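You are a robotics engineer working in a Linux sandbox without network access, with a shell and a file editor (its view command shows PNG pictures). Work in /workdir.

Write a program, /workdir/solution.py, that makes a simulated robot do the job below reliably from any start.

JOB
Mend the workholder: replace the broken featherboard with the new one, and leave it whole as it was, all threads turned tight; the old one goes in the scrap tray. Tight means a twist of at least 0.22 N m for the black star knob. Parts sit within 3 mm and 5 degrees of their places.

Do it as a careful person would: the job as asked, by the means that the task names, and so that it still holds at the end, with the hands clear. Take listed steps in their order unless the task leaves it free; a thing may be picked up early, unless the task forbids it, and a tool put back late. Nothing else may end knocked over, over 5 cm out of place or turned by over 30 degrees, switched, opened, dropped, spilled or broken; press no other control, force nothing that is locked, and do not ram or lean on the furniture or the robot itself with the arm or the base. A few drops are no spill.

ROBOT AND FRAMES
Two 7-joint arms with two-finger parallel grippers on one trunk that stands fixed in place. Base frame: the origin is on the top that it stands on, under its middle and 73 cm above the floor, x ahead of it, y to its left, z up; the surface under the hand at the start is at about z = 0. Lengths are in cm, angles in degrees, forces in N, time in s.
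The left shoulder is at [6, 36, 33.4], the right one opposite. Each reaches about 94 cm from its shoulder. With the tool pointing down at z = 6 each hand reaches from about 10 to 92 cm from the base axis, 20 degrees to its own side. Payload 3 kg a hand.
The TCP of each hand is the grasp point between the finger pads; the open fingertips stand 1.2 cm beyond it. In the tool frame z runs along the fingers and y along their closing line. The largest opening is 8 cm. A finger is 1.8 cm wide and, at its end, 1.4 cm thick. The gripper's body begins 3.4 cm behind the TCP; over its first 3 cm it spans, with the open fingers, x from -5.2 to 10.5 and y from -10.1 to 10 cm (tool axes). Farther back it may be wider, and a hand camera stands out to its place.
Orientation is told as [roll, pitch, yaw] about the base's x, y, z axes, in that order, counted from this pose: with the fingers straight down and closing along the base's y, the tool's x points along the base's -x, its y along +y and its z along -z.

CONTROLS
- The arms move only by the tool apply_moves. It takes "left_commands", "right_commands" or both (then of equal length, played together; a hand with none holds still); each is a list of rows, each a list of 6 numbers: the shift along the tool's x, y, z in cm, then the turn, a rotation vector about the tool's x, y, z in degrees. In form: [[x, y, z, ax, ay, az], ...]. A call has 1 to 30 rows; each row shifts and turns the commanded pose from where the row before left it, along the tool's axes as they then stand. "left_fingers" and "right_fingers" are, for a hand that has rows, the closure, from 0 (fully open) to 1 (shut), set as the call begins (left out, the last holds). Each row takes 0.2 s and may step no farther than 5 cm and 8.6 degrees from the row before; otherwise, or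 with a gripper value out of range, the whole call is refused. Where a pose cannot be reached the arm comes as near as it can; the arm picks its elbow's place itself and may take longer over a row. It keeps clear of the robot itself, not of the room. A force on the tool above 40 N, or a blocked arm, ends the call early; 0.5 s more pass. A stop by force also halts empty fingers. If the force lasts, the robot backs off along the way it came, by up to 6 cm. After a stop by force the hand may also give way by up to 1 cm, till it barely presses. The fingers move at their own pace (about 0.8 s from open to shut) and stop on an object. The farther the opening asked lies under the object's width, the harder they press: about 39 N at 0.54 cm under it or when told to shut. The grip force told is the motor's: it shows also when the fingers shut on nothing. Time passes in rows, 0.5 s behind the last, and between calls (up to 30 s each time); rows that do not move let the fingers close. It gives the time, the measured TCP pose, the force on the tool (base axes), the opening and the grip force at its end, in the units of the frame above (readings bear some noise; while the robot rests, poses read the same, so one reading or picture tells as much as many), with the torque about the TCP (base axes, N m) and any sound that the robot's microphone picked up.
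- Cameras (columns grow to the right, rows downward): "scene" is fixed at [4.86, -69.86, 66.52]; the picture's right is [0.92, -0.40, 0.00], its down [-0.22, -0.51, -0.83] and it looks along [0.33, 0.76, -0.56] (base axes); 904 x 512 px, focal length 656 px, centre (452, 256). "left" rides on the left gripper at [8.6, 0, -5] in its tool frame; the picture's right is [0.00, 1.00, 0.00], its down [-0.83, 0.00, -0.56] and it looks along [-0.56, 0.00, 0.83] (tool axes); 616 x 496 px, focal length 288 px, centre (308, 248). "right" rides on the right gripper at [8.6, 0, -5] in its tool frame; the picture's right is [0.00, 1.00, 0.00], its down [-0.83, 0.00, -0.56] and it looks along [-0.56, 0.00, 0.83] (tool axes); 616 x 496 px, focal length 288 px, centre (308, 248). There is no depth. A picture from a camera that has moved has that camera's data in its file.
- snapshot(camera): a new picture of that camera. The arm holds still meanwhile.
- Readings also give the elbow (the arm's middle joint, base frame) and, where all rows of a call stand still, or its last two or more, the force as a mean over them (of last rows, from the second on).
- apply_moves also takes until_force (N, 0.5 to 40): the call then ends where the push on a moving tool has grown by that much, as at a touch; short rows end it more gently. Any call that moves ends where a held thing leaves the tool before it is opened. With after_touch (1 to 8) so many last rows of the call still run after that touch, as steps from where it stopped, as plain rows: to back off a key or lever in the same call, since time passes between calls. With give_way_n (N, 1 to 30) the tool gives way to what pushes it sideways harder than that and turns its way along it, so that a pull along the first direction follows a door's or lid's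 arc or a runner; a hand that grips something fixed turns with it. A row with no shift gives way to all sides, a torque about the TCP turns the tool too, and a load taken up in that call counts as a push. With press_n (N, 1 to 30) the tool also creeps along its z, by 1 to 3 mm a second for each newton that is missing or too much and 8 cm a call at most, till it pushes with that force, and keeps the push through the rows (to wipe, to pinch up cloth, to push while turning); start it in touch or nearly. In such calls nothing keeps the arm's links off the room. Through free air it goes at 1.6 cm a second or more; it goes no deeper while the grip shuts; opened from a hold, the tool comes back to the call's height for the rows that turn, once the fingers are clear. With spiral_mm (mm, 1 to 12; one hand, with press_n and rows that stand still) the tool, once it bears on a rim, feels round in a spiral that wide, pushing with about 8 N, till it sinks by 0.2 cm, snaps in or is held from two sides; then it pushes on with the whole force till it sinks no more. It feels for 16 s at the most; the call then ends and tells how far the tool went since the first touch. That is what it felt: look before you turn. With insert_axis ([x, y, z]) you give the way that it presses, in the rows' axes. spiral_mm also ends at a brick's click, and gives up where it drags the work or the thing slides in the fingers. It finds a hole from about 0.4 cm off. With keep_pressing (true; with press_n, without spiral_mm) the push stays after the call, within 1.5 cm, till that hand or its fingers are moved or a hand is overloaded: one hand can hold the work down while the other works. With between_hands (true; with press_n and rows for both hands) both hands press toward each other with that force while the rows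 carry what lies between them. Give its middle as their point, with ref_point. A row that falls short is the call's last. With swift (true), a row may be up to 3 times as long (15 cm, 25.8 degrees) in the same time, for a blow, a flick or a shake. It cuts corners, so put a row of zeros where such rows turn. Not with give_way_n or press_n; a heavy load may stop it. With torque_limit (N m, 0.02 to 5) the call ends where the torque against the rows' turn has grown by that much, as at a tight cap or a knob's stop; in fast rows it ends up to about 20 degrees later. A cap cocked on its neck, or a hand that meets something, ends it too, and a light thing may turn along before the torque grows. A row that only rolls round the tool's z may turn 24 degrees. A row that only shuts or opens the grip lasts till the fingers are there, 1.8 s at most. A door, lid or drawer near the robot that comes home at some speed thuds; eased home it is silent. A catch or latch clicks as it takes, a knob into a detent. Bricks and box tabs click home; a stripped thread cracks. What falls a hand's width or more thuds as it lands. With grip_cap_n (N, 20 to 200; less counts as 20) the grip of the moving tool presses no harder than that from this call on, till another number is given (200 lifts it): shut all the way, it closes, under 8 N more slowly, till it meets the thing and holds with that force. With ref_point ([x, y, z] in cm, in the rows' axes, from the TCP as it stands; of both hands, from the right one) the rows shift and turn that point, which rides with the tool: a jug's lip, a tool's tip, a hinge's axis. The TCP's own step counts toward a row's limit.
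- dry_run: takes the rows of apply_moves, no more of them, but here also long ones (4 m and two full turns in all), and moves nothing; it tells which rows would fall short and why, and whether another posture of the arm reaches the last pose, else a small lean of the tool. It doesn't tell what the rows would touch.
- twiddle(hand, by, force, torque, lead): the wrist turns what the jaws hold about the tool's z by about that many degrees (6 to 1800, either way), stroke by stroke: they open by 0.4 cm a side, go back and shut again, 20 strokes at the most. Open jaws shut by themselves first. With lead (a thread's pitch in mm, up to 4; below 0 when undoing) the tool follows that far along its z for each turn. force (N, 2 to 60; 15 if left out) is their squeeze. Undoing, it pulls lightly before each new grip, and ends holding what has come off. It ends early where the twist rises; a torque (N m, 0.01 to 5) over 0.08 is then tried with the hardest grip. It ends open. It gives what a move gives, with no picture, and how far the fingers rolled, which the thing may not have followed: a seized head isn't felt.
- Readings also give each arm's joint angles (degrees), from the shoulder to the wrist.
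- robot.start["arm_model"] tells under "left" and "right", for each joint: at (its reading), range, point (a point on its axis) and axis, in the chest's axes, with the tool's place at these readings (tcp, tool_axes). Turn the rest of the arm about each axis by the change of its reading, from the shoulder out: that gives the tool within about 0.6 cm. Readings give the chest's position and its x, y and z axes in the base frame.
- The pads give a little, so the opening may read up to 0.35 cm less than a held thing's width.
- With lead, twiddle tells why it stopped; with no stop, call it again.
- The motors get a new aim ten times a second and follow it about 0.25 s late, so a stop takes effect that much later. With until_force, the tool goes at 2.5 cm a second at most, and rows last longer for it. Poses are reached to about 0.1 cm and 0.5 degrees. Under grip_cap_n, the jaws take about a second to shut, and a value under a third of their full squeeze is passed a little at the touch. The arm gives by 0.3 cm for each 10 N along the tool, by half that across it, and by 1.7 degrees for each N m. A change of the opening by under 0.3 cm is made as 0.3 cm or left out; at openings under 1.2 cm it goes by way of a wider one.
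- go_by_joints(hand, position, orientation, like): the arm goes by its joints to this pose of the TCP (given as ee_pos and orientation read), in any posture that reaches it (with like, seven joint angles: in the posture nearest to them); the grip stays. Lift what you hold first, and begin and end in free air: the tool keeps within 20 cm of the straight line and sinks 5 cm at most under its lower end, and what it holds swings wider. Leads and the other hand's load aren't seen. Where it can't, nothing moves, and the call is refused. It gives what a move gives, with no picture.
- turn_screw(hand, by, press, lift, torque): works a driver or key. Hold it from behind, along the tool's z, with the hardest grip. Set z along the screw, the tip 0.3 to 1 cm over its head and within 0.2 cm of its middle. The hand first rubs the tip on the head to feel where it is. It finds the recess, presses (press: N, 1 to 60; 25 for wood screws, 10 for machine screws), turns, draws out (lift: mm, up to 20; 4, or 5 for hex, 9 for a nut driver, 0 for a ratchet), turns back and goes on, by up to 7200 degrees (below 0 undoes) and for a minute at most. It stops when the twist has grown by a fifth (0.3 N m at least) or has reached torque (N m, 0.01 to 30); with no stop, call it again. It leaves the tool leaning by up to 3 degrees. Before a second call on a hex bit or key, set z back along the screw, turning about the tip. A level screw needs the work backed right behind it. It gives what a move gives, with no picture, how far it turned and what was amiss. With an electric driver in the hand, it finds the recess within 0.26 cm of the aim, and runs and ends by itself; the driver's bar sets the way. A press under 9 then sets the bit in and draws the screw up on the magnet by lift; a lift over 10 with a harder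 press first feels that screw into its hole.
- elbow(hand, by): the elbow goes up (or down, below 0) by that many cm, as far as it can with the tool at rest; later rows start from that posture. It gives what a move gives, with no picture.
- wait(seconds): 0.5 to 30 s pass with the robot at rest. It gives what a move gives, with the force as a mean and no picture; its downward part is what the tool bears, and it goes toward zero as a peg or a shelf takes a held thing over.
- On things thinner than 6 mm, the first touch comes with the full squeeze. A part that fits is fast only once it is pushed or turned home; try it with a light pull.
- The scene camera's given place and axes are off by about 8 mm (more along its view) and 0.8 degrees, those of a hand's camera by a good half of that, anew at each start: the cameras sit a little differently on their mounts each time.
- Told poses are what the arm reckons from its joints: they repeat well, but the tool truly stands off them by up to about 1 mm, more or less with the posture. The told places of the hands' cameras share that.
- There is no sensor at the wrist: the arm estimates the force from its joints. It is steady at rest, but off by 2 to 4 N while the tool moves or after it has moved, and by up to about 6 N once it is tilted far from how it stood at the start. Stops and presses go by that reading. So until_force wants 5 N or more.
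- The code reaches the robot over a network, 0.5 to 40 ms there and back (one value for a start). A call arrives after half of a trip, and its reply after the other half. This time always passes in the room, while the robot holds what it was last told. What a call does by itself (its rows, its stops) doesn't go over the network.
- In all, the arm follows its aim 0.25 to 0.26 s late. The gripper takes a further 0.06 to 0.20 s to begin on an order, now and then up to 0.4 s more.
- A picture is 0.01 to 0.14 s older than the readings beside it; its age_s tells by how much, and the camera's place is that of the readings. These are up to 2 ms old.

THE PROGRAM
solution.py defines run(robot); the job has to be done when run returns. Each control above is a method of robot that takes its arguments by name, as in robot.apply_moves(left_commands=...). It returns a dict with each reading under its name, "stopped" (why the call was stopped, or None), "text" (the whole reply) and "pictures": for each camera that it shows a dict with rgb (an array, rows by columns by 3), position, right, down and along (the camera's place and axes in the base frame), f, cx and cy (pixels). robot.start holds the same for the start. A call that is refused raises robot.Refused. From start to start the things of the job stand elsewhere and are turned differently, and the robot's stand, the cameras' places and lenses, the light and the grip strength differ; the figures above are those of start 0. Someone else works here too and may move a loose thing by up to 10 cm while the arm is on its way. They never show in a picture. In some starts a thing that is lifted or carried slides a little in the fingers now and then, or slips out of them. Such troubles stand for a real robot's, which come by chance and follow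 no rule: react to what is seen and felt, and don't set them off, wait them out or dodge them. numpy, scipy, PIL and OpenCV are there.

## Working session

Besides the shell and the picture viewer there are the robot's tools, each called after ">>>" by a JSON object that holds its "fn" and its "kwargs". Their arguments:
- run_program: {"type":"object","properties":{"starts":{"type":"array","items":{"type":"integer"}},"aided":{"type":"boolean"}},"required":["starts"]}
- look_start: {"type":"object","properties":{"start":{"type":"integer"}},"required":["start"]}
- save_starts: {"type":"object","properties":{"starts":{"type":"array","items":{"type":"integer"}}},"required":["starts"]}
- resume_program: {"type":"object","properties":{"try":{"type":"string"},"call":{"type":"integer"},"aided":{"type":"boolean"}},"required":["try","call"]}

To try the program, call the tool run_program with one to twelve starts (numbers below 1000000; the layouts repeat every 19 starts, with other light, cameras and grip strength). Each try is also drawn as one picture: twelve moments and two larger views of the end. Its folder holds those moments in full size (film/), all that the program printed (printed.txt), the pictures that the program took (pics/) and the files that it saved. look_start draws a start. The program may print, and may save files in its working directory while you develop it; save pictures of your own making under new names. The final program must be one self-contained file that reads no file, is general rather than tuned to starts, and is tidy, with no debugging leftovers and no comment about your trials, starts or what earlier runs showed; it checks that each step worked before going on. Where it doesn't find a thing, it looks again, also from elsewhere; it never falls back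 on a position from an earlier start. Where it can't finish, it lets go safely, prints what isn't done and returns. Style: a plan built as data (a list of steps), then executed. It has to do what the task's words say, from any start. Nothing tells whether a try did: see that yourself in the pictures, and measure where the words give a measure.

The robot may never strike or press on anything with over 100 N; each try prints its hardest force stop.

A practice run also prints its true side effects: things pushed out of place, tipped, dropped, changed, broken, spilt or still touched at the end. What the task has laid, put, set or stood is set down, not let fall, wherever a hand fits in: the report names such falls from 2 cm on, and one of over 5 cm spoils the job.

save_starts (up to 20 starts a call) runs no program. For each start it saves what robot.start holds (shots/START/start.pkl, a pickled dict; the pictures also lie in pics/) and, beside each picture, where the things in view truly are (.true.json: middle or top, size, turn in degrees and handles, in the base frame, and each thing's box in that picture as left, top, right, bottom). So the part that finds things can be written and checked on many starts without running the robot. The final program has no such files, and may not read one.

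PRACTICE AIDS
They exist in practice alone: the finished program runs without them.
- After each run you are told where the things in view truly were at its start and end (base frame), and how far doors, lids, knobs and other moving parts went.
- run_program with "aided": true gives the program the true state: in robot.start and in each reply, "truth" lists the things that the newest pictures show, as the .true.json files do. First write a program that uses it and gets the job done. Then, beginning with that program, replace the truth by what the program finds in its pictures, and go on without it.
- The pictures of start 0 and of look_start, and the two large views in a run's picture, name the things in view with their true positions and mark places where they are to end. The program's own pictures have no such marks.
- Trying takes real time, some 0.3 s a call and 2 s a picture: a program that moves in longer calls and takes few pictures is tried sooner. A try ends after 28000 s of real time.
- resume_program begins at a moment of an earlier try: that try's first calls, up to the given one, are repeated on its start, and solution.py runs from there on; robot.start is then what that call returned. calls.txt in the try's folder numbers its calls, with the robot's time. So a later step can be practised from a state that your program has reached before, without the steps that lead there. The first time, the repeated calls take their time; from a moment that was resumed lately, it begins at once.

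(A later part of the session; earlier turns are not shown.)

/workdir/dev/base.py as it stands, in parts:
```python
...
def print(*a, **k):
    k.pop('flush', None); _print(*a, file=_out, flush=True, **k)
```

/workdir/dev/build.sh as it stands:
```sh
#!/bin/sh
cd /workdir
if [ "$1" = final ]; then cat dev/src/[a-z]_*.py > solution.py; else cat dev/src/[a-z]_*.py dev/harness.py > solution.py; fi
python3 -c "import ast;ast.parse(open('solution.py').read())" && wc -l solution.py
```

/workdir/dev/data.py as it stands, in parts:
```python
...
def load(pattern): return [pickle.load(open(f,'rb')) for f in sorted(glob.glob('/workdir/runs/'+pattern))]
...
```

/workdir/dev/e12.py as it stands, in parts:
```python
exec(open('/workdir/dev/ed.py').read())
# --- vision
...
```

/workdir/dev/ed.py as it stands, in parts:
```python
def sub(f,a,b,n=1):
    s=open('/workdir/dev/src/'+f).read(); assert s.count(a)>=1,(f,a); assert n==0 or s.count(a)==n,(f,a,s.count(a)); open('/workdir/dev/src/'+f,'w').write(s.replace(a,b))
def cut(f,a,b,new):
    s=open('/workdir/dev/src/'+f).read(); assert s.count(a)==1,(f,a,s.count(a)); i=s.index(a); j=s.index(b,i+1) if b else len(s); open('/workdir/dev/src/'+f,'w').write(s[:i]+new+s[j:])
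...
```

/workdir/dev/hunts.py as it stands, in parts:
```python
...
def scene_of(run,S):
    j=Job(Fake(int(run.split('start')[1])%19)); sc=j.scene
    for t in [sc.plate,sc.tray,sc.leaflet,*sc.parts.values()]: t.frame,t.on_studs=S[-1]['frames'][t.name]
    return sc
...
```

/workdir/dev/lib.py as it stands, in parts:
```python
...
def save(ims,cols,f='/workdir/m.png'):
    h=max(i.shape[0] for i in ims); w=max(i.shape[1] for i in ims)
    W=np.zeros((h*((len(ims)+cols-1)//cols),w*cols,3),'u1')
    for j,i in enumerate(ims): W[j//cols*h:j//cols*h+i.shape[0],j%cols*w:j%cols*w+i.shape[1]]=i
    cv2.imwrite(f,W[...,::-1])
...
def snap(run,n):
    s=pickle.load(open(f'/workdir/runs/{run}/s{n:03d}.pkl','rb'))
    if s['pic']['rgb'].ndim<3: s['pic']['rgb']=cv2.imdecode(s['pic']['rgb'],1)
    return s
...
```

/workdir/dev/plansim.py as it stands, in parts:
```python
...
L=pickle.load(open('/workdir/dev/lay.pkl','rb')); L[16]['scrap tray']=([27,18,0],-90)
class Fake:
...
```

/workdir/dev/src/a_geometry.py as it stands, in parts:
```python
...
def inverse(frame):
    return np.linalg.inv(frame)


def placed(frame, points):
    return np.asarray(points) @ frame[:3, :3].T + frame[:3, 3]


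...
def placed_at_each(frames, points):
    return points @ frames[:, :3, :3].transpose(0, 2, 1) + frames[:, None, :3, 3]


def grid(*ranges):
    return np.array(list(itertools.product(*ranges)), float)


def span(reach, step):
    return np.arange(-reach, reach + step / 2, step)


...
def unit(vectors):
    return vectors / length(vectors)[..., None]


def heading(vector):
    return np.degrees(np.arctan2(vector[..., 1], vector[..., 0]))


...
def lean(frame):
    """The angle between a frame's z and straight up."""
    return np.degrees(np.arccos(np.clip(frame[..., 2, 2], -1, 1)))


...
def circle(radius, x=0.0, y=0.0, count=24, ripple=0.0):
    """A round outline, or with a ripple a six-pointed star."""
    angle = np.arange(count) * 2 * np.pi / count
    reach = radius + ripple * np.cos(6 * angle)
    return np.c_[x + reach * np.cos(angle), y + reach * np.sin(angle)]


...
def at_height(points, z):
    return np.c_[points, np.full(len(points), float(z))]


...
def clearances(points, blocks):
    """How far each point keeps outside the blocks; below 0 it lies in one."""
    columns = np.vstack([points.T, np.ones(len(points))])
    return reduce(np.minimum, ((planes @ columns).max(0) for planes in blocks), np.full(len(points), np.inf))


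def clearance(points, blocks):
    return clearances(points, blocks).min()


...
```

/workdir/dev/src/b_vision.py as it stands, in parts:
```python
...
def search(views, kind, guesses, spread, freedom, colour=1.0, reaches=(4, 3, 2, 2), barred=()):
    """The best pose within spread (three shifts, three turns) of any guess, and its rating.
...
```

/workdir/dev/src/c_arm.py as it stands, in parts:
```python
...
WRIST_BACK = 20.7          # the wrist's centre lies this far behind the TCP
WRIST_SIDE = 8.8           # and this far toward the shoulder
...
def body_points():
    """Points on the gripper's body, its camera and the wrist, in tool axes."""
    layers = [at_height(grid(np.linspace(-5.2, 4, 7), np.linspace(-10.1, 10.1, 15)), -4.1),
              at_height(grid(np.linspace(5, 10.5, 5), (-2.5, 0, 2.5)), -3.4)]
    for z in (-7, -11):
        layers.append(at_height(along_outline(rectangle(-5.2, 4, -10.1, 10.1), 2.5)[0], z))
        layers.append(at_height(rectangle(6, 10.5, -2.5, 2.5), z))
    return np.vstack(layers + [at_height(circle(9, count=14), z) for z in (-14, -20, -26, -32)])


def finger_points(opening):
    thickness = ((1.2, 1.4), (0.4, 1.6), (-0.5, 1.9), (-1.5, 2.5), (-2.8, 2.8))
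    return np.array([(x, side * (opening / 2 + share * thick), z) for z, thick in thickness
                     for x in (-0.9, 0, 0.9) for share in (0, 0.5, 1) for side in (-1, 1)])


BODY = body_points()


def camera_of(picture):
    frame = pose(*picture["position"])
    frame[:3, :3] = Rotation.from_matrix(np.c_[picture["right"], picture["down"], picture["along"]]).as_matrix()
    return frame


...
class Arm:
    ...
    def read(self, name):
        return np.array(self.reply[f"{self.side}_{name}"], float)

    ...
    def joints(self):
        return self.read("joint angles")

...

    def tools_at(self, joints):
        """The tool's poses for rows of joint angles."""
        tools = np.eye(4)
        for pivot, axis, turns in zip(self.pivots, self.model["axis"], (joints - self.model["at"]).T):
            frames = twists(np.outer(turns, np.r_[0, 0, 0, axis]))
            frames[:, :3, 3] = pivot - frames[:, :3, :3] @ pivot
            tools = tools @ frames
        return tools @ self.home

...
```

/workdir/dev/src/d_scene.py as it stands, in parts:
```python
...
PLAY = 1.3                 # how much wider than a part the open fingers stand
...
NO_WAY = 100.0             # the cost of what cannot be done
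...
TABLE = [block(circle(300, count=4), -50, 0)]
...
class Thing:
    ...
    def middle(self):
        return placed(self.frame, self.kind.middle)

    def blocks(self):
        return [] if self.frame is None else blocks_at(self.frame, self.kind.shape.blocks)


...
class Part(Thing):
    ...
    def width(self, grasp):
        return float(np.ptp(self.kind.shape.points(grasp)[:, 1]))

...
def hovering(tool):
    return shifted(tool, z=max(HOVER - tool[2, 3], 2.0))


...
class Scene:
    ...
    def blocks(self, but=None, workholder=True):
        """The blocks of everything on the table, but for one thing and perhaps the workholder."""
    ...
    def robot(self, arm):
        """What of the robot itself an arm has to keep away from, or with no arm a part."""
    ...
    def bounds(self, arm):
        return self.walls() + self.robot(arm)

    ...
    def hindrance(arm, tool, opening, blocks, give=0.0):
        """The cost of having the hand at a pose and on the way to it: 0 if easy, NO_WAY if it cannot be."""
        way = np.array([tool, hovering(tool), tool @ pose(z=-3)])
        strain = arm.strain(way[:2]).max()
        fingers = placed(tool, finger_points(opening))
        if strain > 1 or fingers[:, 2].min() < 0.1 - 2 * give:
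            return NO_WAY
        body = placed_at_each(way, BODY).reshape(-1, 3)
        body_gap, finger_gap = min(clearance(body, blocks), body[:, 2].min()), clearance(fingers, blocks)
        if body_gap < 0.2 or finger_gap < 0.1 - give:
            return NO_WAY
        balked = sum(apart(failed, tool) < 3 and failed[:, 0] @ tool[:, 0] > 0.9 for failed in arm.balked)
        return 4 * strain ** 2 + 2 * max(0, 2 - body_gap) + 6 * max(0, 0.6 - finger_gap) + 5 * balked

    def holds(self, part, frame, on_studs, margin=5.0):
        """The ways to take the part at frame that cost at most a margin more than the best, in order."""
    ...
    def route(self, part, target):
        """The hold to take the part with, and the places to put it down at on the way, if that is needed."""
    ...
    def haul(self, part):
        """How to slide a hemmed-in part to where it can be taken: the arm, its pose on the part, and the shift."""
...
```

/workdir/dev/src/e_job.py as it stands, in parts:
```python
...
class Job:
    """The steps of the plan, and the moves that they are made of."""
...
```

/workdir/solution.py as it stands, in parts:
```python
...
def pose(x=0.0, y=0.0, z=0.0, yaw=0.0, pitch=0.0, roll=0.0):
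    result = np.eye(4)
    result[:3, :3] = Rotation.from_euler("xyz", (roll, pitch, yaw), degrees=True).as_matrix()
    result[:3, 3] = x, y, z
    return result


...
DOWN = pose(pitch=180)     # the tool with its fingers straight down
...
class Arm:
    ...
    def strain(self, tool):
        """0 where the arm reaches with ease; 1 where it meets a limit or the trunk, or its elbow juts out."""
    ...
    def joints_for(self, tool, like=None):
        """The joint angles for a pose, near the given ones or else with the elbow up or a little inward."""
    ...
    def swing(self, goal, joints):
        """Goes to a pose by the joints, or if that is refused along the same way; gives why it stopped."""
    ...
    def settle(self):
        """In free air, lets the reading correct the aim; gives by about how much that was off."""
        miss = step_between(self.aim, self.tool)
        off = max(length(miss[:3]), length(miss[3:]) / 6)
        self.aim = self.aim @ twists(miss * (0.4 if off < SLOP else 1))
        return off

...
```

```bash
cd /workdir; cp -r dev/src dev/src_v6; cat dev/plansim.py | head -60; cat > dev/t22.py <<'E'
exec(open("/workdir/dev/hunts.py").read().split("\nif __name__")[0])
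def case(s):
    run=f'025_start{s}'
    for l in open(f'/workdir/runs/{run}/log.txt'):
        m=re.search(r'snap s(\d+)',l)
        if m: last=int(m[1])
        m=re.search(r'no way to take the ([a-z ]+)',l)
        if m: name=m[1].strip(); n=last
    S=[snap(run,n)]
    sc=scene_of(run,S); p=sc.parts[name]
    for a in sc.arms: a.calibrated=True
    return sc,p
if __name__=='__main__':
  for s in (41,57,59,72,62,74,75):
    sc,p=case(s); t=time.process_time()
    H=sc.holds(p,p.frame,False,20)
    r=sc.route(p,'table')
    h=sc.haul(p)
    print(s,p.name,'lean',round(lean(p.frame)),'holds',len(H),[round(x.cost,1) for x in H[:3]],'route',r[0] is not None,'haul',h and h[2].round(1),'cpu %.0f'%(time.process_time()-t))
E
OMP_NUM_THREADS=1 python3 dev/t22.py
```

```text
import glob,sys,pickle,re,time,ast
exec(''.join(open(f).read() for f in sorted(glob.glob('/workdir/dev/src/[a-e]_*.py'))))
np.set_printoptions(precision=1,suppress=True,linewidth=220)
L=pickle.load(open('/workdir/dev/lay.pkl','rb')); L[16]['scrap tray']=([27,18,0],-90)
class Fake:
    Refused=RuntimeError
    def __init__(s,n): s.start=pickle.load(open(f'/workdir/shots/{n}/start.pkl','rb'))
def setup(n):
    j=Job(Fake(n)); sc=j.scene; t=L[n]
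    f=lambda k:pose(*t[k][0][:2],0,t[k][1])
    sc.locate(sc.plate,f('walnut spacer')); sc.leaflet.frame=f('featherboard leaflet'); sc.tray.frame=f('scrap tray')@pose(yaw=90)
    sc.parts['new featherboard'].frame=f('new featherboard')@pose(-3.4)
    return j
def drawmap(sc,marks=()):
    im=np.full((330,260,3),255,'u1'); P=lambda p:(np.c_[(p[:,0]+15)*2.4,(80-p[:,1])*2.4]).astype('i4')
    for t in [sc.plate,sc.leaflet,sc.tray,*sc.parts.values()]:
        if t.frame is None or t.on_studs: continue
        pts=t.kind.shape.points(t.frame) if t is not sc.leaflet else placed(t.frame,at_height(rectangle(-21,21,-9.6,9.6),0))
        col={'o':(0,140,255),'n':(0,200,200),'s':(0,0,160),'w':(0,120,0)}.get(t.name[0],(0,0,0))
        cv2.polylines(im,[cv2.convexHull(P(pts))],True,col)
    for c,r in (((0,0),7),((6,36),9),((6,-36),9)): cv2.polylines(im,[P(circle(r,*c))],True,(128,128,128))
    cv2.polylines(im,[P(placed(sc.plate.frame,at_height(rectangle(-58,80,-46,39),0)))],True,(255,0,0))
    return im
def sim(n):
    j=setup(n); sc=j.scene; out=[]; t0=time.process_time(); im=None
    holds=[sc.holds(p,p.frame,True) for p in sc.parts.values() if p.on_studs]
    costs=[sum(min([h.cost for h in s if h.arm is a],default=NO_WAY) for s in holds) for a in j.arms]
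    a=j.arms[int(np.argmin(costs))]; a.calibrated=True; sc.measurer=a
    sc.reserve([p for p in sc.parts.values() if p.on_studs and p.kind is not OLD_BOARD])
    for step in PLAN:
        if step[0] not in('put_aside','scrap','fit','screw_on'): continue
        if step[0]=='scrap': im=drawmap(sc)
        p=sc.parts[step[1]]; target={'put_aside':'table','scrap':'tray'}.get(step[0],'studs')
        for _ in range(4):
            hold,stop=sc.route(p,target)
            if hold is None: out.append(f'{p.name[:8]}:FAIL'); print(n,*out); return drawmap(sc)
            hold.arm.calibrated=True
            if p.on_studs or target=='studs' and not stop: sc.measurer=hold.arm
            p.on_studs=False; hold.arm.part=p
            c,pl=sc.berth(hold.arm,p,hold.grasp,'table' if stop else target,stop or sc.places(p,target)); hold.arm.part=None
            p.frame=pl; out.append(f"{''.join(w[0] for w in p.name.split())}:{hold.arm.side[0].upper()}{hold.cost:.0f}+{c:.0f}{'>' if stop else ''}")
            if not stop: p.on_studs=target=='studs'; break
    print(n,*out,'cpu %.0f'%(time.process_time()-t0),flush=True); return im
if __name__=='__main__':
    ns=[int(a) for a in sys.argv[1:]] or range(19)
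    ims=[]
    for n in ns:
        im=sim(n); cv2.putText(im,str(n),(5,20),0,.7,(0,0,0)); ims.append(im)
    while len(ims)%7 and len(ims)>7: ims.append(ims[0]*0+255)
    cv2.imwrite('/workdir/m.png',np.vstack([np.hstack(ims[i:i+7]) for i in range(0,len(ims),7)]))
41 front washer lean 0 holds 0 [] route False haul None cpu 7
57 front knob lean 89 holds 0 [] route False haul None cpu 8
59 orange featherboard lean 180 holds 0 [] route False haul None cpu 2
72 orange featherboard lean 160 holds 0 [] route False haul None cpu 4
62 front knob lean 58 holds 0 [] route False haul None cpu 0
74 rear knob lean 89 holds 0 [] route False haul None cpu 3
75 rear knob lean 180 holds 0 [] route False haul None cpu 5
```

```bash
cd /workdir; cat > dev/t23.py <<'E'
exec(open("/workdir/dev/hunts.py").read().split("\nif __name__")[0])
ims=[]
for n in range(19):
    j=Job(Fake(n)); pic=j.robot.start['pictures']['scene']; cam=camera_of(pic)
    for a in j.arms:
        P=placed(inverse(cam),placed(a.tool,BODY)); c=P[:,0]/P[:,2]*pic['f']+pic['cx']; r=P[:,1]/P[:,2]*pic['f']+pic['cy']
        d=P[:,2].mean()
        if c.min()>0 and c.max()<pic['rgb'].shape[1] and r.max()<pic['rgb'].shape[0] and r.mean()>40 and P[:,2].min()>10:
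            v=(inverse(a.tool)@cam)[:3,3]
            print(n,a.side,round(d),unit(v).round(2))
            if len(ims)<8:
                k=3; im=cv2.resize(pic['rgb'],None,fx=k,fy=k,interpolation=cv2.INTER_CUBIC)
                for x,y in zip(c,r): cv2.circle(im,(int(k*x),int(k*y)),1,(0,255,0),-1)
                x0,y0=max(int(k*c.mean())-300,0),max(int(k*r.mean())-400,0)
                ims.append(cv2.resize(im[y0:y0+750,x0:x0+600],None,fx=.7,fy=.7,interpolation=cv2.INTER_AREA))
save(ims,4)
E
OMP_NUM_THREADS=1 python3 dev/t23.py | tr '\n' ';'
```

```text
1 right 101 [ 0.5 -0.7 -0.5];2 right 75 [ 0.8 -0.4 -0.4];7 left 131 [ 0.5 -0.8 -0.4];7 right 98 [ 0.7 -0.5 -0.5];10 left 124 [ 0.4 -0.8 -0.4];10 right 94 [ 0.5 -0.7 -0.5];12 right 67 [ 0.7 -0.5 -0.6];14 left 174 [ 0.4 -0.8 -0.4];14 right 148 [ 0.5 -0.6 -0.6];15 left 91 [ 0.6 -0.8 -0.2];16 right 67 [ 0.6 -0.5 -0.6];17 left 112 [ 0.4 -0.9 -0. ];
```

View /workdir/m.png

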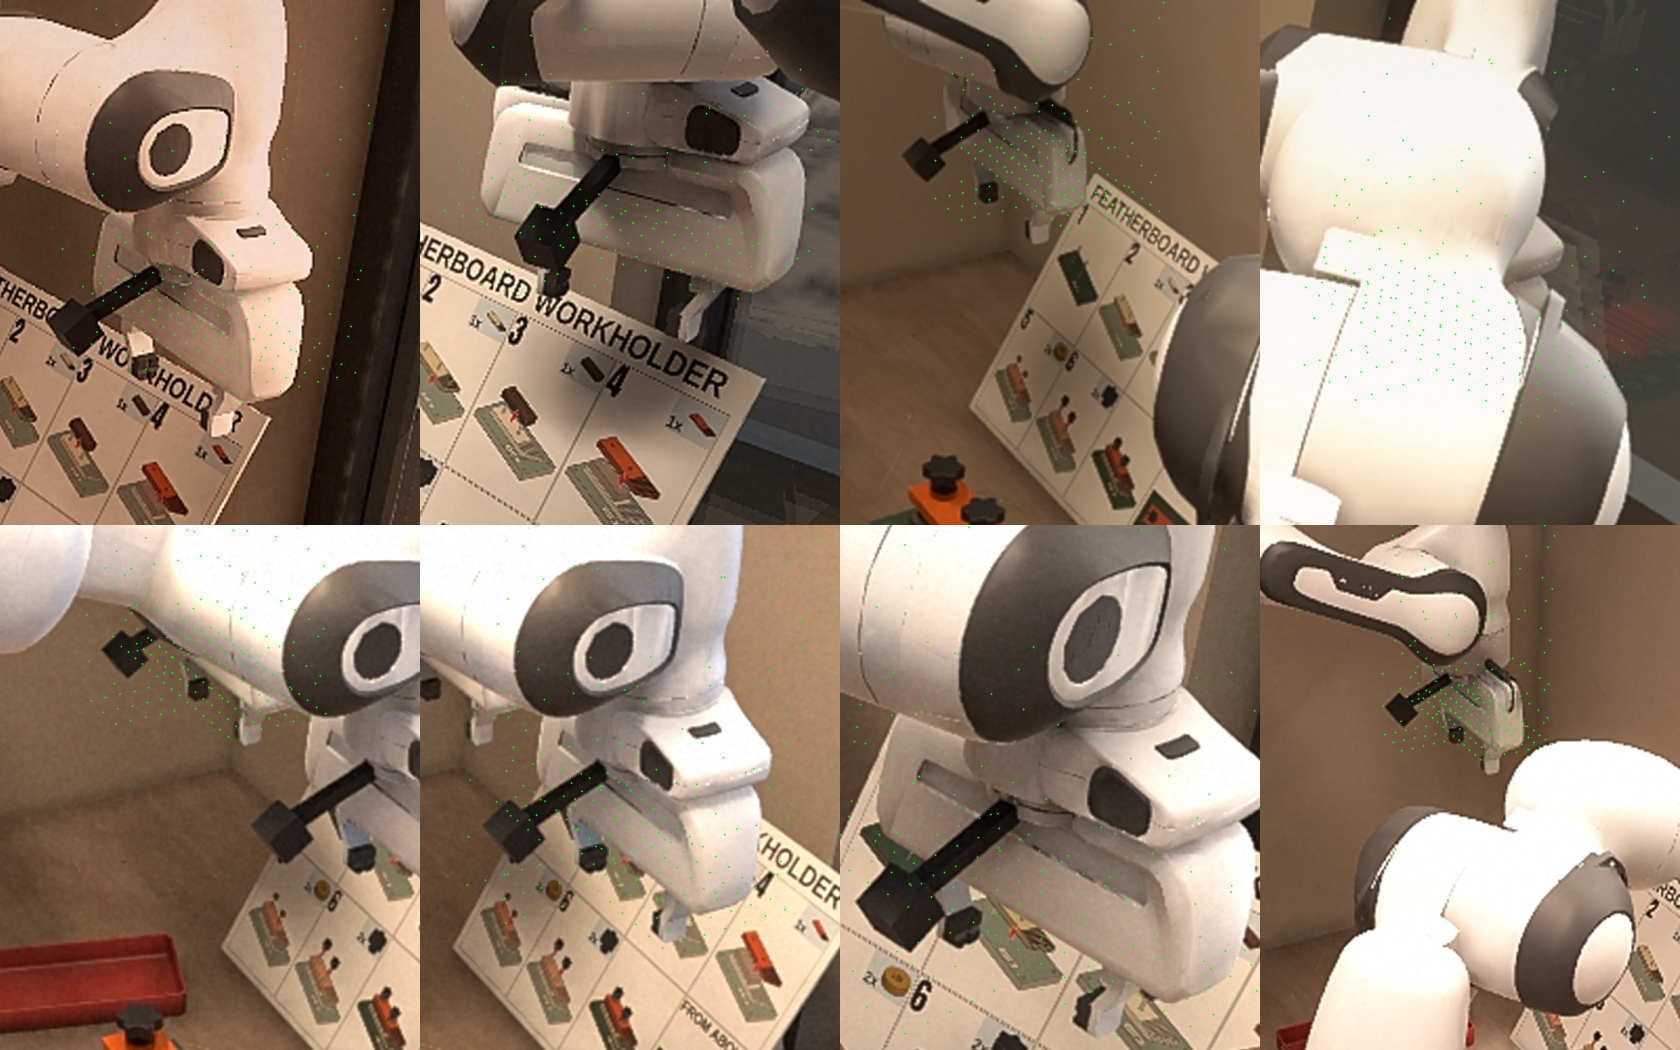

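```bash
cd /workdir; cat > dev/probe_hand.py <<'E'

def run(robot):
    import pickle
    from PIL import Image
    job = Job(robot); L, R = job.arms
    out = []
    def go(arm, tool):
        arm.swing(tool, arm.joints_for(tool)); arm.settle()
    go(R, pose(38, -22, 42, 90) @ pose(pitch=-45) @ DOWN)
    for yaw in (90, 45, 0, -45, -90, -135):
        go(L, pose(38, 8, 33, yaw) @ DOWN)
        p = robot.snapshot(camera="right")["pictures"]["right"]
        out.append((p, L.tool, L.joints))
    pickle.dump(out, open("hand.pkl", "wb"))
E
dev/build.sh final; cat dev/probe_hand.py >> solution.py; cat > /tmp/chk.py <<'E'
exec(open('/workdir/dev/plansim.py').read().split("if __name__")[0])
j=Job(Fake(0)); L_,R_=j.arms
t=pose(38, -22, 42, 90) @ pose(pitch=-45) @ DOWN
print(R_.strain(t), R_.joints_for(t), (t@R_.lens)[:3,2], (t@R_.lens)[:3,3], t[:3,2])
for yaw in (90,45,0,-45,-90,-135):
    t=pose(38,8,33,yaw)@DOWN; print(L_.strain(t), L_.joints_for(t))
E
python3 /tmp/chk.py
```

```text
1989 solution.py
0.0 [ 14.9 -44.4 -10.3 152.4  40.2  70.2 -96.5] [ 0.   1.  -0.2] [ 37.9 -31.6  39.6] [ 0.   0.7 -0.7]
1.5817122999066113 [  4.  -25.7  34.6 140.7  16.2  61.9 118. ]
0.5817122999066126 [ 41.2 -21.   -0.  141.2   0.   59.9  86.2]
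0.1405078694475499 [ 41.2 -21.   -0.  141.1   0.   59.9  41.2]
0.1405078694475499 [ 41.2 -21.   -0.  141.1   0.   59.9  -3.8]
0.1405078694475499 [ 41.2 -21.    0.  141.1  -0.   59.9 -48.8]
0.1405078694475499 [ 41.2 -21.    0.  141.1  -0.   59.9 -93.8]
```

>>> {"fn": "run_program", "kwargs": {"starts": [0], "aided": true}}

```text
start 0: the program ran to its end; ended at 16 s after 13 calls; force stops 0; side effects: none; picture: runs/026_start0/film.png
truly, at the start (base frame, cm): new featherboard middle [20.1, -15.5, 0.7], turned 40.0 degrees; walnut spacer middle [40.5, 5.5, 4.2], turned -90.0 degrees; orange featherboard middle [40.5, 2.1, 5.9], turned -90.0 degrees; thick brass washer middle [40.5, 9.5, 7.0], turned -90.0 degrees; thick brass washer middle [40.5, 1.5, 7.0], turned -90.0 degrees; black star knob middle [40.5, 9.5, 8.7], turned -90.0 degrees; black star knob middle [40.5, 1.5, 8.7], turned -90.0 degrees; broken featherboard middle [40.5, 2.1, 2.5], turned -90.0 degrees; feather scrap top [48.2, 34.5, 0.4], turned -74.0 degrees; scrap tray middle [48.2, 34.5, 1.5], turned -74.0 degrees; featherboard leaflet middle [66.5, 2.3, 13.3], turned -92.0 degrees
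truly, at the end (base frame, cm): new featherboard middle [20.1, -15.5, 0.7], turned 40.0 degrees; walnut spacer middle [40.5, 5.5, 4.2], turned -90.0 degrees; orange featherboard middle [40.5, 2.1, 5.9], turned -90.0 degrees; thick brass washer middle [40.5, 9.5, 7.0], turned -90.0 degrees; thick brass washer middle [40.5, 1.5, 7.0], turned -90.0 degrees; black star knob middle [40.5, 9.5, 8.7], turned -90.0 degrees; black star knob middle [40.5, 1.5, 8.7], turned -90.0 degrees; broken featherboard middle [40.5, 2.1, 2.5], turned -90.0 degrees; feather scrap top [48.2, 34.5, 0.4], turned -74.0 degrees; featherboard leaflet middle [66.5, 2.3, 13.3], turned -92.0 degrees; scrap tray middle [48.2, 34.5, 1.5], turned -74.0 degrees
```

```bash
cd /workdir; dev/build.sh; cat > dev/t24.py <<'E'
exec(open("/workdir/dev/hunts.py").read().split("\nif __name__")[0])
D=pickle.load(open('/workdir/runs/026_start0/hand.pkl','rb')); ims=[]
for pic,tool,q in D:
    cam=camera_of(pic); k=4
    im=cv2.resize(pic['rgb'],None,fx=k,fy=k,interpolation=cv2.INTER_CUBIC)
    def px(P):
        P=placed(inverse(cam),placed(tool,np.array(P,float))); return np.c_[P[:,0]/P[:,2]*pic['f']+pic['cx'],P[:,1]/P[:,2]*pic['f']+pic['cy']]*k
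    v=(inverse(tool)@cam)[:3,3]
    ax=0 if abs(v[1])>abs(v[0]) else 1
    for a in range(-10,11,2):
        for z in range(-30,3,2):
            p=[0,0,z]; p[ax]=a; x,y=px([p])[0]; cv2.circle(im,(int(x),int(y)),2 if a%10 else 3,(0,255,0) if z%10 else (255,0,0),-1)
    x,y=px([[0,0,-12]])[0].astype(int); ims.append(im[max(y-480,0):y+480,max(x-400,0):x+400]); print(v.round(0))
save([ims[0],ims[2],ims[4]],3)
E
OMP_NUM_THREADS=1 python3 dev/t24.py | tr '\n' ';'
```

```text
2069 solution.py
[40. -0. -6.];[ 28. -28.  -7.];[ -0. -40.  -6.];[-28. -28.  -6.];[-40.   0.  -6.];[-28.  28.  -6.];
```

View /workdir/m.png

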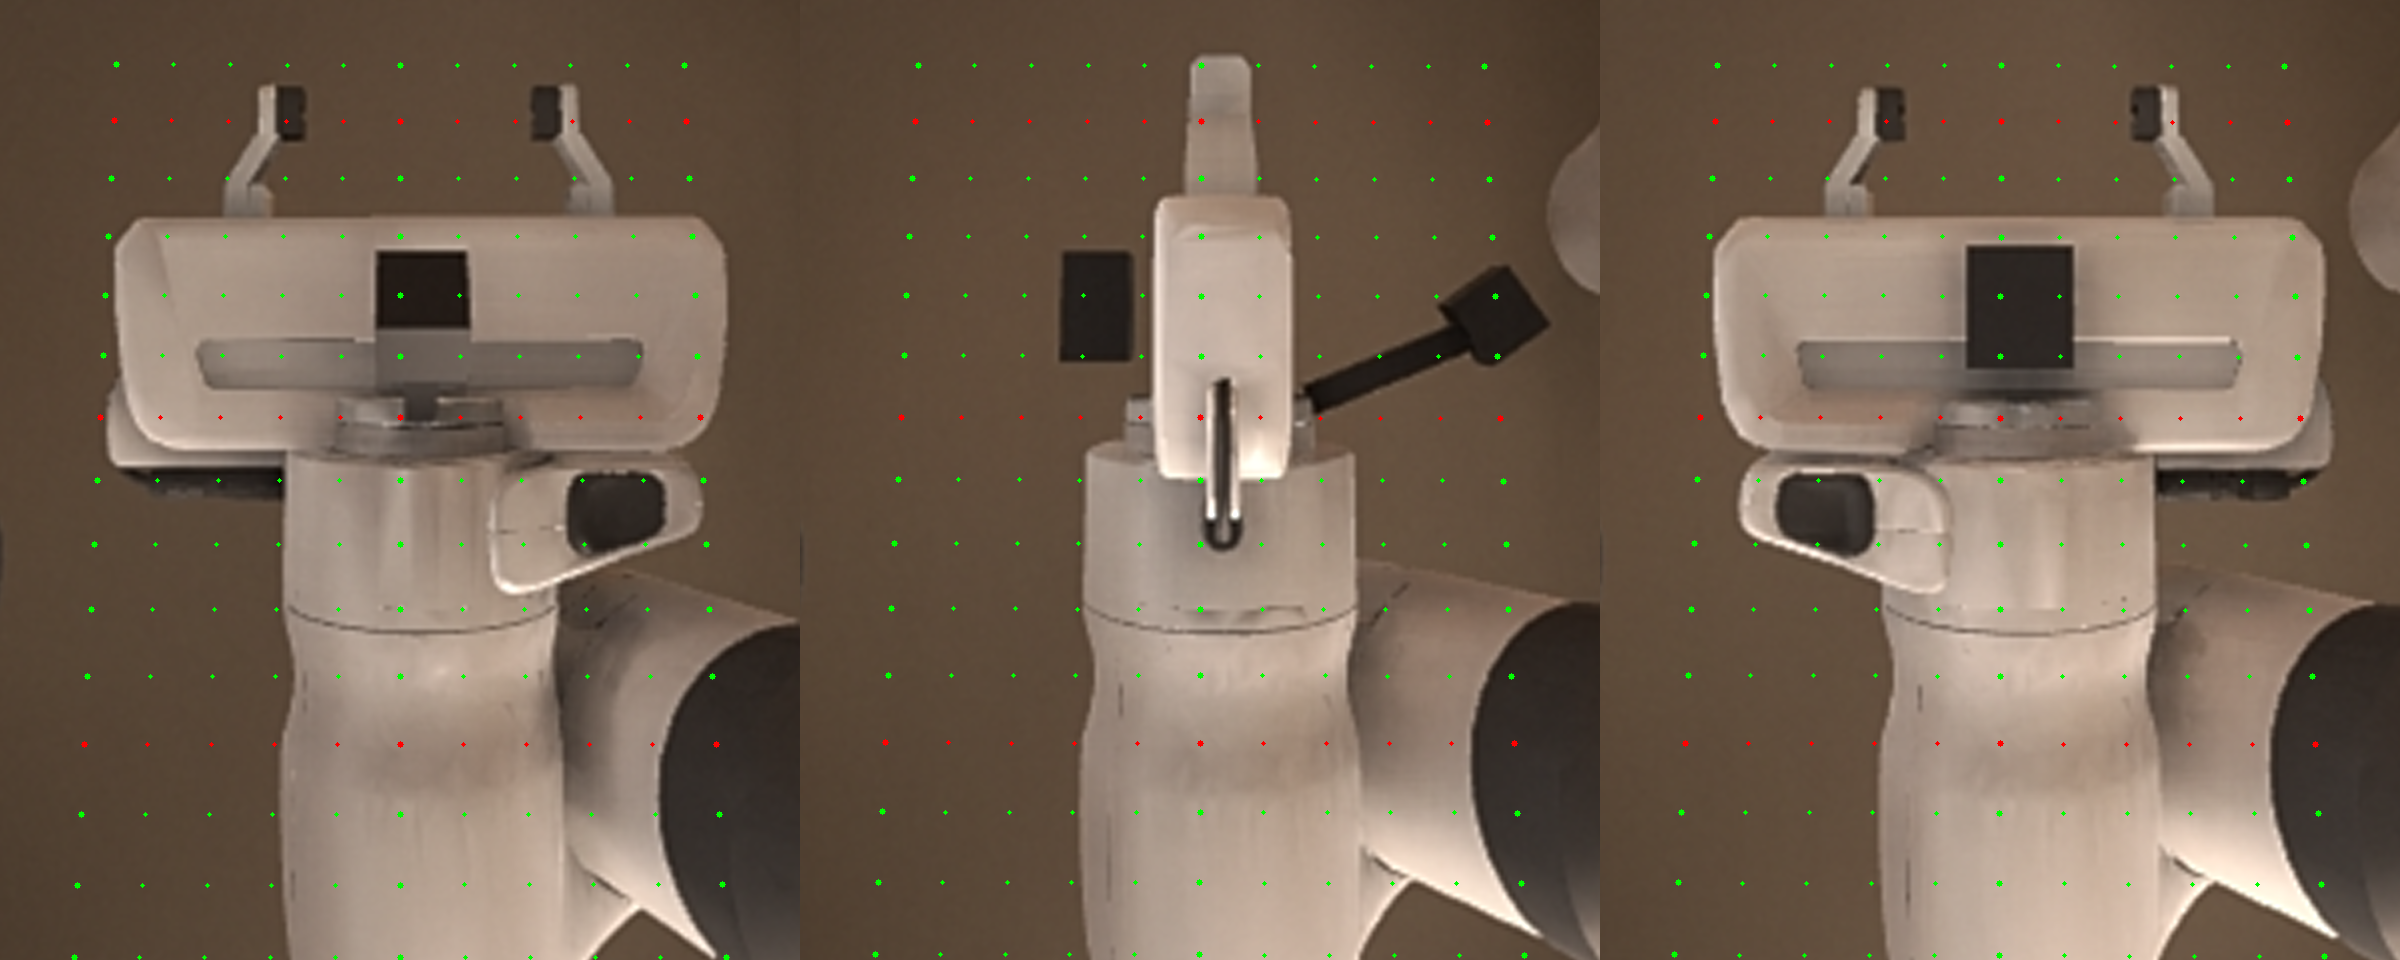

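```bash
cd /workdir; sed -n 1,200p dev/src/a_geometry.py; cat dev/ed.py
```

```text
"""Mend the workholder: swap the broken featherboard for the new one.

Lengths are in cm, angles in degrees and forces in N. A pose is a 4 x 4 matrix.
A part's own frame lies on its underside, midway between its holes, with x toward
the feathers. The workholder's frame lies on the table, midway between the studs.
"""
import itertools
from dataclasses import dataclass
from functools import cached_property, reduce

import cv2
import numpy as np
from scipy.optimize import least_squares
from scipy.spatial.transform import Rotation


# ---------------------------------------------------------------- geometry

def pose(x=0.0, y=0.0, z=0.0, yaw=0.0, pitch=0.0, roll=0.0):
    result = np.eye(4)
    result[:3, :3] = Rotation.from_euler("xyz", (roll, pitch, yaw), degrees=True).as_matrix()
    result[:3, 3] = x, y, z
    return result


def twists(steps):
    """Poses from rows of a shift and a rotation vector."""
    steps = np.asarray(steps, float)
    result = np.tile(np.eye(4), steps.shape[:-1] + (1, 1))
    result[..., :3, :3] = Rotation.from_rotvec(steps[..., 3:], degrees=True).as_matrix()
    result[..., :3, 3] = steps[..., :3]
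    return result


def step_between(start, end):
    """The shift and the rotation vector that lead from start to end, in start's axes."""
    step = inverse(start) @ end
    return np.r_[step[:3, 3], Rotation.from_matrix(step[:3, :3]).as_rotvec(degrees=True)]


def inverse(frame):
    return np.linalg.inv(frame)


def placed(frame, points):
    return np.asarray(points) @ frame[:3, :3].T + frame[:3, 3]


def shifted(frame, x=0.0, y=0.0, z=0.0):
    return pose(x, y, z) @ frame


def turned(frame, pivot, yaw, z=0.0):
    """A pose turned about the upright line through pivot, and raised."""
    return pose(*pivot[:2], z, yaw) @ pose(*-np.asarray(pivot[:2])) @ frame


def placed_at_each(frames, points):
    return points @ frames[:, :3, :3].transpose(0, 2, 1) + frames[:, None, :3, 3]


def grid(*ranges):
    return np.array(list(itertools.product(*ranges)), float)


def span(reach, step):
    return np.arange(-reach, reach + step / 2, step)


def disc(centre, radius, step):
    """Points on the table within radius of centre."""
    points = grid(span(radius, step), span(radius, step))
    return at_height(points[length(points) <= radius + 1e-6] + centre[:2], 0)


def length(vectors):
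    return np.linalg.norm(vectors, axis=-1)


def unit(vectors):
    return vectors / length(vectors)[..., None]


def heading(vector):
    return np.degrees(np.arctan2(vector[..., 1], vector[..., 0]))


def corner(side, other, opposite):
    """The angle between two sides of a triangle."""
    return np.degrees(np.arccos(np.clip((side ** 2 + other ** 2 - opposite ** 2) / (2 * side * other), -1, 1)))


def wrapped(angle, period=360.0):
    return (angle + period / 2) % period - period / 2


def lean(frame):
    """The angle between a frame's z and straight up."""
    return np.degrees(np.arccos(np.clip(frame[..., 2, 2], -1, 1)))


def apart(first, second):
    """The level distance between two poses."""
    return float(np.linalg.norm(first[:2, 3] - second[:2, 3]))


def rectangle(x0, x1, y0, y1):
    return np.array([(x0, y0), (x1, y0), (x1, y1), (x0, y1)], float)


def circle(radius, x=0.0, y=0.0, count=24, ripple=0.0):
    """A round outline, or with a ripple a six-pointed star."""
    angle = np.arange(count) * 2 * np.pi / count
    reach = radius + ripple * np.cos(6 * angle)
    return np.c_[x + reach * np.cos(angle), y + reach * np.sin(angle)]


def along_outline(outline, spacing):
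    """Points, tangents and outward normals round an anticlockwise outline."""
    points, tangents = [], []
    for start, end in zip(outline, np.roll(outline, -1, axis=0)):
        count = int(np.ceil(np.linalg.norm(end - start) / spacing))
        points.extend(start + (end - start) * (i + 0.5) / count for i in range(count))
        tangents.extend([unit(end - start)] * count)
    tangents = np.array(tangents)
    return np.array(points), tangents, tangents[:, ::-1] * (1, -1)


def at_height(points, z):
    return np.c_[points, np.full(len(points), float(z))]


def block(outline, low, high):
    """A convex prism as rows (normal, offset); inside, normal . point + offset < 0."""
    points, _, normals = along_outline(outline, 1e9)
    sides = np.c_[at_height(normals, 0), -(normals * points).sum(1)]
    return np.vstack([sides, (0, 0, 1, -high), (0, 0, -1, low)])


def blocks_at(frame, blocks):
    back = inverse(frame)
    return [planes @ back for planes in blocks]


def clearances(points, blocks):
    """How far each point keeps outside the blocks; below 0 it lies in one."""
    columns = np.vstack([points.T, np.ones(len(points))])
    return reduce(np.minimum, ((planes @ columns).max(0) for planes in blocks), np.full(len(points), np.inf))


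def clearance(points, blocks):
    return clearances(points, blocks).min()


def first_hit(rays, blocks):
    """How many times its length each ray from the origin runs before it meets a block."""
    columns = rays.reshape(-1, 3).T
    depth = np.full(columns.shape[1], 1e4)
    for planes in blocks:
        rate = planes[:, :3] @ columns + 1e-9
        reach = -planes[:, 3:] / rate
        enter = np.where(rate < 0, reach, 0).max(0)
        leave = np.where(rate > 0, reach, np.inf).min(0)
        depth = np.where(leave > np.maximum(enter, 0), np.minimum(depth, enter), depth)
    return depth.reshape(rays.shape[:-1])


class Ground:
    """The height of whatever stands on the table round a centre."""
    SKY = 1e4

    def __init__(self, blocks, centre, reach, cell=0.2):
        self.corner, self.cell = centre[:2] - reach, cell
        x, y = np.meshgrid(span(reach, cell), span(reach, cell), indexing="ij")
        rays = np.dstack([x, y, np.full(x.shape, -self.SKY)])
        depth = first_hit(rays, blocks_at(inverse(pose(*centre[:2], self.SKY)), blocks))
        self.heights = np.maximum(self.SKY * (1 - depth), 0).astype(np.float32)

    def cells(self, points):
        cells = np.clip((points[..., :2] - self.corner) / self.cell + 0.5, 0, len(self.heights) - 1).astype(int)
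        return cells[..., 0], cells[..., 1]

    def under(self, points):
        return self.heights[self.cells(points)]

    def lift_for(self, points):
        """How far each set of points has to rise to rest on the ground."""
        return (self.under(points) - points[..., 2]).max(-1)

    def room_round(self, points):
        """How much bare table lies round each set of points."""
        room = cv2.distanceTransform((self.heights < 0.1).astype(np.uint8), cv2.DIST_L2, 5)
        return self.cell * room[self.cells(points)].min(-1)


# ---------------------------------------------------------------- shapes

class Shape:
    """What the cameras and the planner know of a rigid thing."""

def sub(f,a,b,n=1):
    s=open('/workdir/dev/src/'+f).read(); assert s.count(a)>=1,(f,a); assert n==0 or s.count(a)==n,(f,a,s.count(a)); open('/workdir/dev/src/'+f,'w').write(s.replace(a,b))
def cut(f,a,b,new):
    s=open('/workdir/dev/src/'+f).read(); assert s.count(a)==1,(f,a,s.count(a)); i=s.index(a); j=s.index(b,i+1) if b else len(s); open('/workdir/dev/src/'+f,'w').write(s[:i]+new+s[j:])
A,B,C,D,E='a_geometry.py','b_vision.py','c_arm.py','d_scene.py','e_job.py'
```

```bash
cd /workdir; python3 - <<'E'
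exec(open('/workdir/dev/ed.py').read())
sub(C,'''    """Points on the gripper's body, its camera and the wrist, in tool axes."""''','''    """Points on a roomy envelope of the gripper's body, its camera and the wrist, in tool axes."""''')
sub(C,'''def finger_points(opening):''','''def hull_points():
    """Points on the bare outline of the same parts, for tight spots."""
    slab = grid((-2.3, 0, 2.3), np.linspace(-10.3, 10.3, 15), (-3.4, -7, -11, -14.5))
    box = grid((-5.3, -4, -3), (-1.7, 0, 1.7), (-4.5, -8.1))
    boom = ((3.5, -8.5), (5.4, -7.6), (7.3, -6.3), (8.4, -5.5), (9.5, -4.8), (10.3, -5.8), (11, -6.9))
    camera = [(x, y, z) for x, z in boom for y in (-1.4, 0, 1.4)]
    return np.vstack([slab, box, camera] + [at_height(circle(4.8, count=12), z) for z in range(-11, -33, -3)])


def finger_points(opening):''')
sub(C,'''BODY = body_points()
''','''BODY = body_points()
HULL = hull_points()
WRIST_BALL = 7.5 * unit(grid(span(3, 2), span(3, 2), span(3, 2)))
''')
sub(C,'''    def tools_at(self, joints):''','''    def hull(self, tool):
        """Points on the bare outline of the hand and the wrist's joints."""
        inward = unit(placed(inverse(tool), np.r_[self.shoulder[:2], tool[2, 3] + 40]) * (1, 1, 0))
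        return placed(tool, np.vstack([HULL, WRIST_BALL + WRIST_SIDE * inward - (0, 0, WRIST_BACK)]))

    def tools_at(self, joints):''')
cut(D,'''        body = placed_at_each(way, BODY).reshape(-1, 3)
''','''        balked = sum(''','''        body_gap = clearance(placed_at_each(way, BODY).reshape(-1, 3), blocks + TABLE)
        finger_gap = clearance(fingers, blocks)
        if finger_gap < 0.1 - give:
            return NO_WAY
        cramp = 2 * max(0, 2 - body_gap)
        if body_gap < 0.2:
            hull_gap = clearance(np.vstack([arm.hull(frame) for frame in way]), blocks + TABLE)
            cramp = 10 + 4 * max(0, 2 - hull_gap) + NO_WAY * (hull_gap < 0.4)
''')
sub(D,'''4 * strain ** 2 + 2 * max(0, 2 - body_gap) + 6 * max''','''4 * strain ** 2 + cramp + 6 * max''')
E
grep -n "def hindrance" -A22 dev/src/d_scene.py; OMP_NUM_THREADS=1 python3 dev/t22.py
```

```text
187:    def hindrance(arm, tool, opening, blocks, give=0.0):
188-        """The cost of having the hand at a pose and on the way to it: 0 if easy, NO_WAY if it cannot be."""
189-        way = np.array([tool, hovering(tool), tool @ pose(z=-3)])
190-        strain = arm.strain(way[:2]).max()
191-        fingers = placed(tool, finger_points(opening))
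192-        if strain > 1 or fingers[:, 2].min() < 0.1 - 2 * give:
193-            return NO_WAY
194-        body_gap = clearance(placed_at_each(way, BODY).reshape(-1, 3), blocks + TABLE)
195-        finger_gap = clearance(fingers, blocks)
196-        if finger_gap < 0.1 - give:
197-            return NO_WAY
198-        cramp = 2 * max(0, 2 - body_gap)
199-        if body_gap < 0.2:
200-            hull_gap = clearance(np.vstack([arm.hull(frame) for frame in way]), blocks + TABLE)
201-            cramp = 10 + 4 * max(0, 2 - hull_gap) + NO_WAY * (hull_gap < 0.4)
202-        balked = sum(apart(failed, tool) < 3 and failed[:, 0] @ tool[:, 0] > 0.9 for failed in arm.balked)
203-        return 4 * strain ** 2 + cramp + 6 * max(0, 0.6 - finger_gap) + 5 * balked
204-
205-    def holds(self, part, frame, on_studs, margin=5.0):
206-        """The ways to take the part at frame that cost at most a margin more than the best, in order."""
207-        tools, odd = part.grips
208-        placings = frame @ tools
209-        slant, skew = 180 - lean(placings), np.degrees(np.arcsin(np.clip(np.abs(placings[:, 2, 1]), 0, 1)))
41 front washer lean 0 holds 0 [] route False haul None cpu 5
57 front knob lean 89 holds 0 [] route False haul [-3.5  6.1  0. ] cpu 7
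59 orange featherboard lean 180 holds 0 [] route False haul None cpu 6
72 orange featherboard lean 160 holds 0 [] route False haul [ 0. 10.  0.] cpu 20
62 front knob lean 58 holds 0 [] route False haul None cpu 0
74 rear knob lean 89 holds 0 [] route False haul None cpu 4
75 rear knob lean 180 holds 0 [] route False haul None cpu 7
```

```bash
cd /workdir; cat > dev/t25.py <<'E'
exec(open("/workdir/dev/t22.py").read().split("\nif __name__")[0])
import collections
for s in [int(a) for a in sys.argv[1:]]:
    sc,p=case(s); tools,odd=p.grips; pl=p.frame@tools
    slant, skew = 180 - lean(pl), np.degrees(np.arcsin(np.clip(np.abs(pl[:, 2, 1]), 0, 1)))
    us=(slant<53)&(skew<12+2*p.kind.size); others=sc.blocks(p); res=[]; C=collections.Counter()
    for i in np.flatnonzero(us):
        g=inverse(tools[i]); t=pl[i]
        if clearance(placed(tools[i], BODY), p.kind.shape.blocks) < 0.3: C['own']+=1; continue
        if clearance(placed(t, finger_points(p.width(g) + 0.5)),others)<.1: C['closing']+=1; continue
        f=placed(t,finger_points(p.width(g)+PLAY))
        if f[:,2].min()<.1: C['floor']+=1; continue
        way=np.array([t, hovering(t), t @ pose(z=-3)])
        for a in sc.arms:
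            st=a.strain(way[:2]).max()
            if st>1: C['strain']+=1; continue
            bl=others+sc.bounds(a)
            if clearance(f,bl)<.1: C['finger']+=1; continue
            H=np.vstack([a.hull(x) for x in way]); cl=clearances(H,bl+TABLE); k=cl.argmin()
            res.append((round(cl[k],2),a.side,round(slant[i]),round(st,2),placed(inverse(way[k//(len(H)//3)]),H[k][None])[0].round(1).tolist(),k//(len(H)//3),placed(inverse(sc.plate.frame),H[k][None])[0].round(1).tolist()))
    print(s,dict(C)); 
    for r in sorted(res,reverse=True)[:3]: print('   ',r)
E
OMP_NUM_THREADS=1 python3 dev/t25.py 41 57 59 72 62 74 75 | sed 's/np.float64//g; s/np.int64//g'
```

```text
41 {'closing': 674, 'strain': 20, 'finger': 26, 'floor': 68}
    ((-0.12), 'right', 30, (0.0), [-2.3, 8.8, -3.4], (2), [10.2, 2.1, 6.5])
    ((-0.12), 'left', 30, (0.45), [-2.3, 8.8, -3.4], (2), [10.2, 2.1, 6.5])
    ((-0.12), 'left', 30, (0.0), [-2.3, -10.3, -3.4], (2), [-0.2, 1.6, 6.5])
57 {'closing': 70}
59 {'closing': 284, 'own': 136}
72 {'floor': 137, 'strain': 44, 'closing': 99, 'own': 136}
    ((-2.6), 'right', 20, (0.86), [2.3, -10.3, -3.4], (0), [4.1, 20.0, 2.6])
    ((-2.6), 'right', 20, (0.5), [2.3, -10.3, -3.4], (0), [6.1, 20.0, 2.6])
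    ((-2.6), 'right', 20, (0.1), [2.3, -10.3, -3.4], (0), [9.1, 20.0, 2.6])
62 {'floor': 36, 'strain': 42, 'finger': 26}
74 {'strain': 72, 'floor': 14}
    ((-1.15), 'right', 46, (0.44), [2.3, 10.3, -3.4], (0), [-24.5, -28.3, 6.5])
    ((-1.15), 'right', 46, (0.0), [-2.3, -10.3, -3.4], (0), [-24.5, -28.3, 6.5])
    ((-1.35), 'right', 46, (0.45), [2.3, 10.3, -3.4], (0), [-24.5, -28.6, 6.3])
75 {'closing': 192, 'finger': 18, 'strain': 14, 'floor': 172}
    ((0.39), 'right', 15, (0.0), [9.5, -1.4, -4.8], (0), [-1.4, 18.0, 8.9])
    ((0.39), 'left', 15, (0.08), [9.5, -1.4, -4.8], (0), [-1.4, 18.0, 8.9])
    ((0.37), 'right', 15, (0.08), [9.5, 1.4, -4.8], (0), [-2.6, 18.1, 8.9])
```

```bash
cd /workdir; cat > dev/t26.py <<'E'
exec(open("/workdir/dev/t22.py").read().split("\nif __name__")[0])
for s in (41,57,59):
    sc,p=case(s); tools,odd=p.grips; pl=p.frame@tools
    print(s,p.middle,placed(inverse(sc.leaflet.frame),p.middle[None]),placed(inverse(sc.plate.frame),p.middle[None]), 'leaflet',sc.leaflet.frame[:3,3],heading(sc.leaflet.frame[:,0]))
    T=[o for o in pickle.load(open(f'/workdir/runs/025_start{s}/s010.pkl','rb'))['read']['truth'] if 'leaf' in o['name']]
    print('  ',[(o['centre'],o['yaw'],o.get('size')) for o in T])
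    for t in [sc.leaflet,sc.tray,sc.plate,*sc.parts.values()]:
        c=clearance(p.middle[None],t.blocks())
        if c<5 and t is not p: print('   ',t.name,round(c,2))
E
OMP_NUM_THREADS=1 python3 dev/t26.py; grep -h "leaflet" runs/025_start41/log.txt | head -3 | cut -c1-200
```

```text
41 [ 52.5 -10.3   0.4] [[ 14.9 -11.3   0.4]] [[ 5.9 11.9  0.4]] leaflet [64.6  4.1  0. ] -92.86793156532688
   [([64.6, 4.1, 13.3], -93.0, [42.0, 19.3, 26.5])]
    leaflet 1.66
57 [54.8  3.6  1.9] [[ -0.8 -11.7   1.9]] [[ 1.8 14.2  1.9]] leaflet [66.4  2.4 -0. ] -92.35349175153152
   [([66.5, 2.3, 13.3], -92.0, [42.0, 19.3, 26.5])]
    leaflet 2.69
59 [46.4 26.5  0.7] [[ -5.3 -13.3   0.7]] [[-0.9 10.9  0.7]] leaflet [58.3 18.5  0. ] -102.17655876564237
   [([57.9, 18.5, 13.3], -102.0, [42.0, 19.3, 26.5])]
    leaflet 3.55
    workholder 4.9
  > survey  [('workholder', ([40.48, -3.82, 0.0], -90.1, 0.0)), ('leaflet', ([64.49, 4.27, 0.0], -92.3, 0.0)), ('scrap tray', ([33.41, 23.65, -0.0], 20.6, 0.0)), ('new featherboard', ([42.24, -33.8, 0
      T featherboard leaflet 64.6 4.1 13.3 -93.0 0
```

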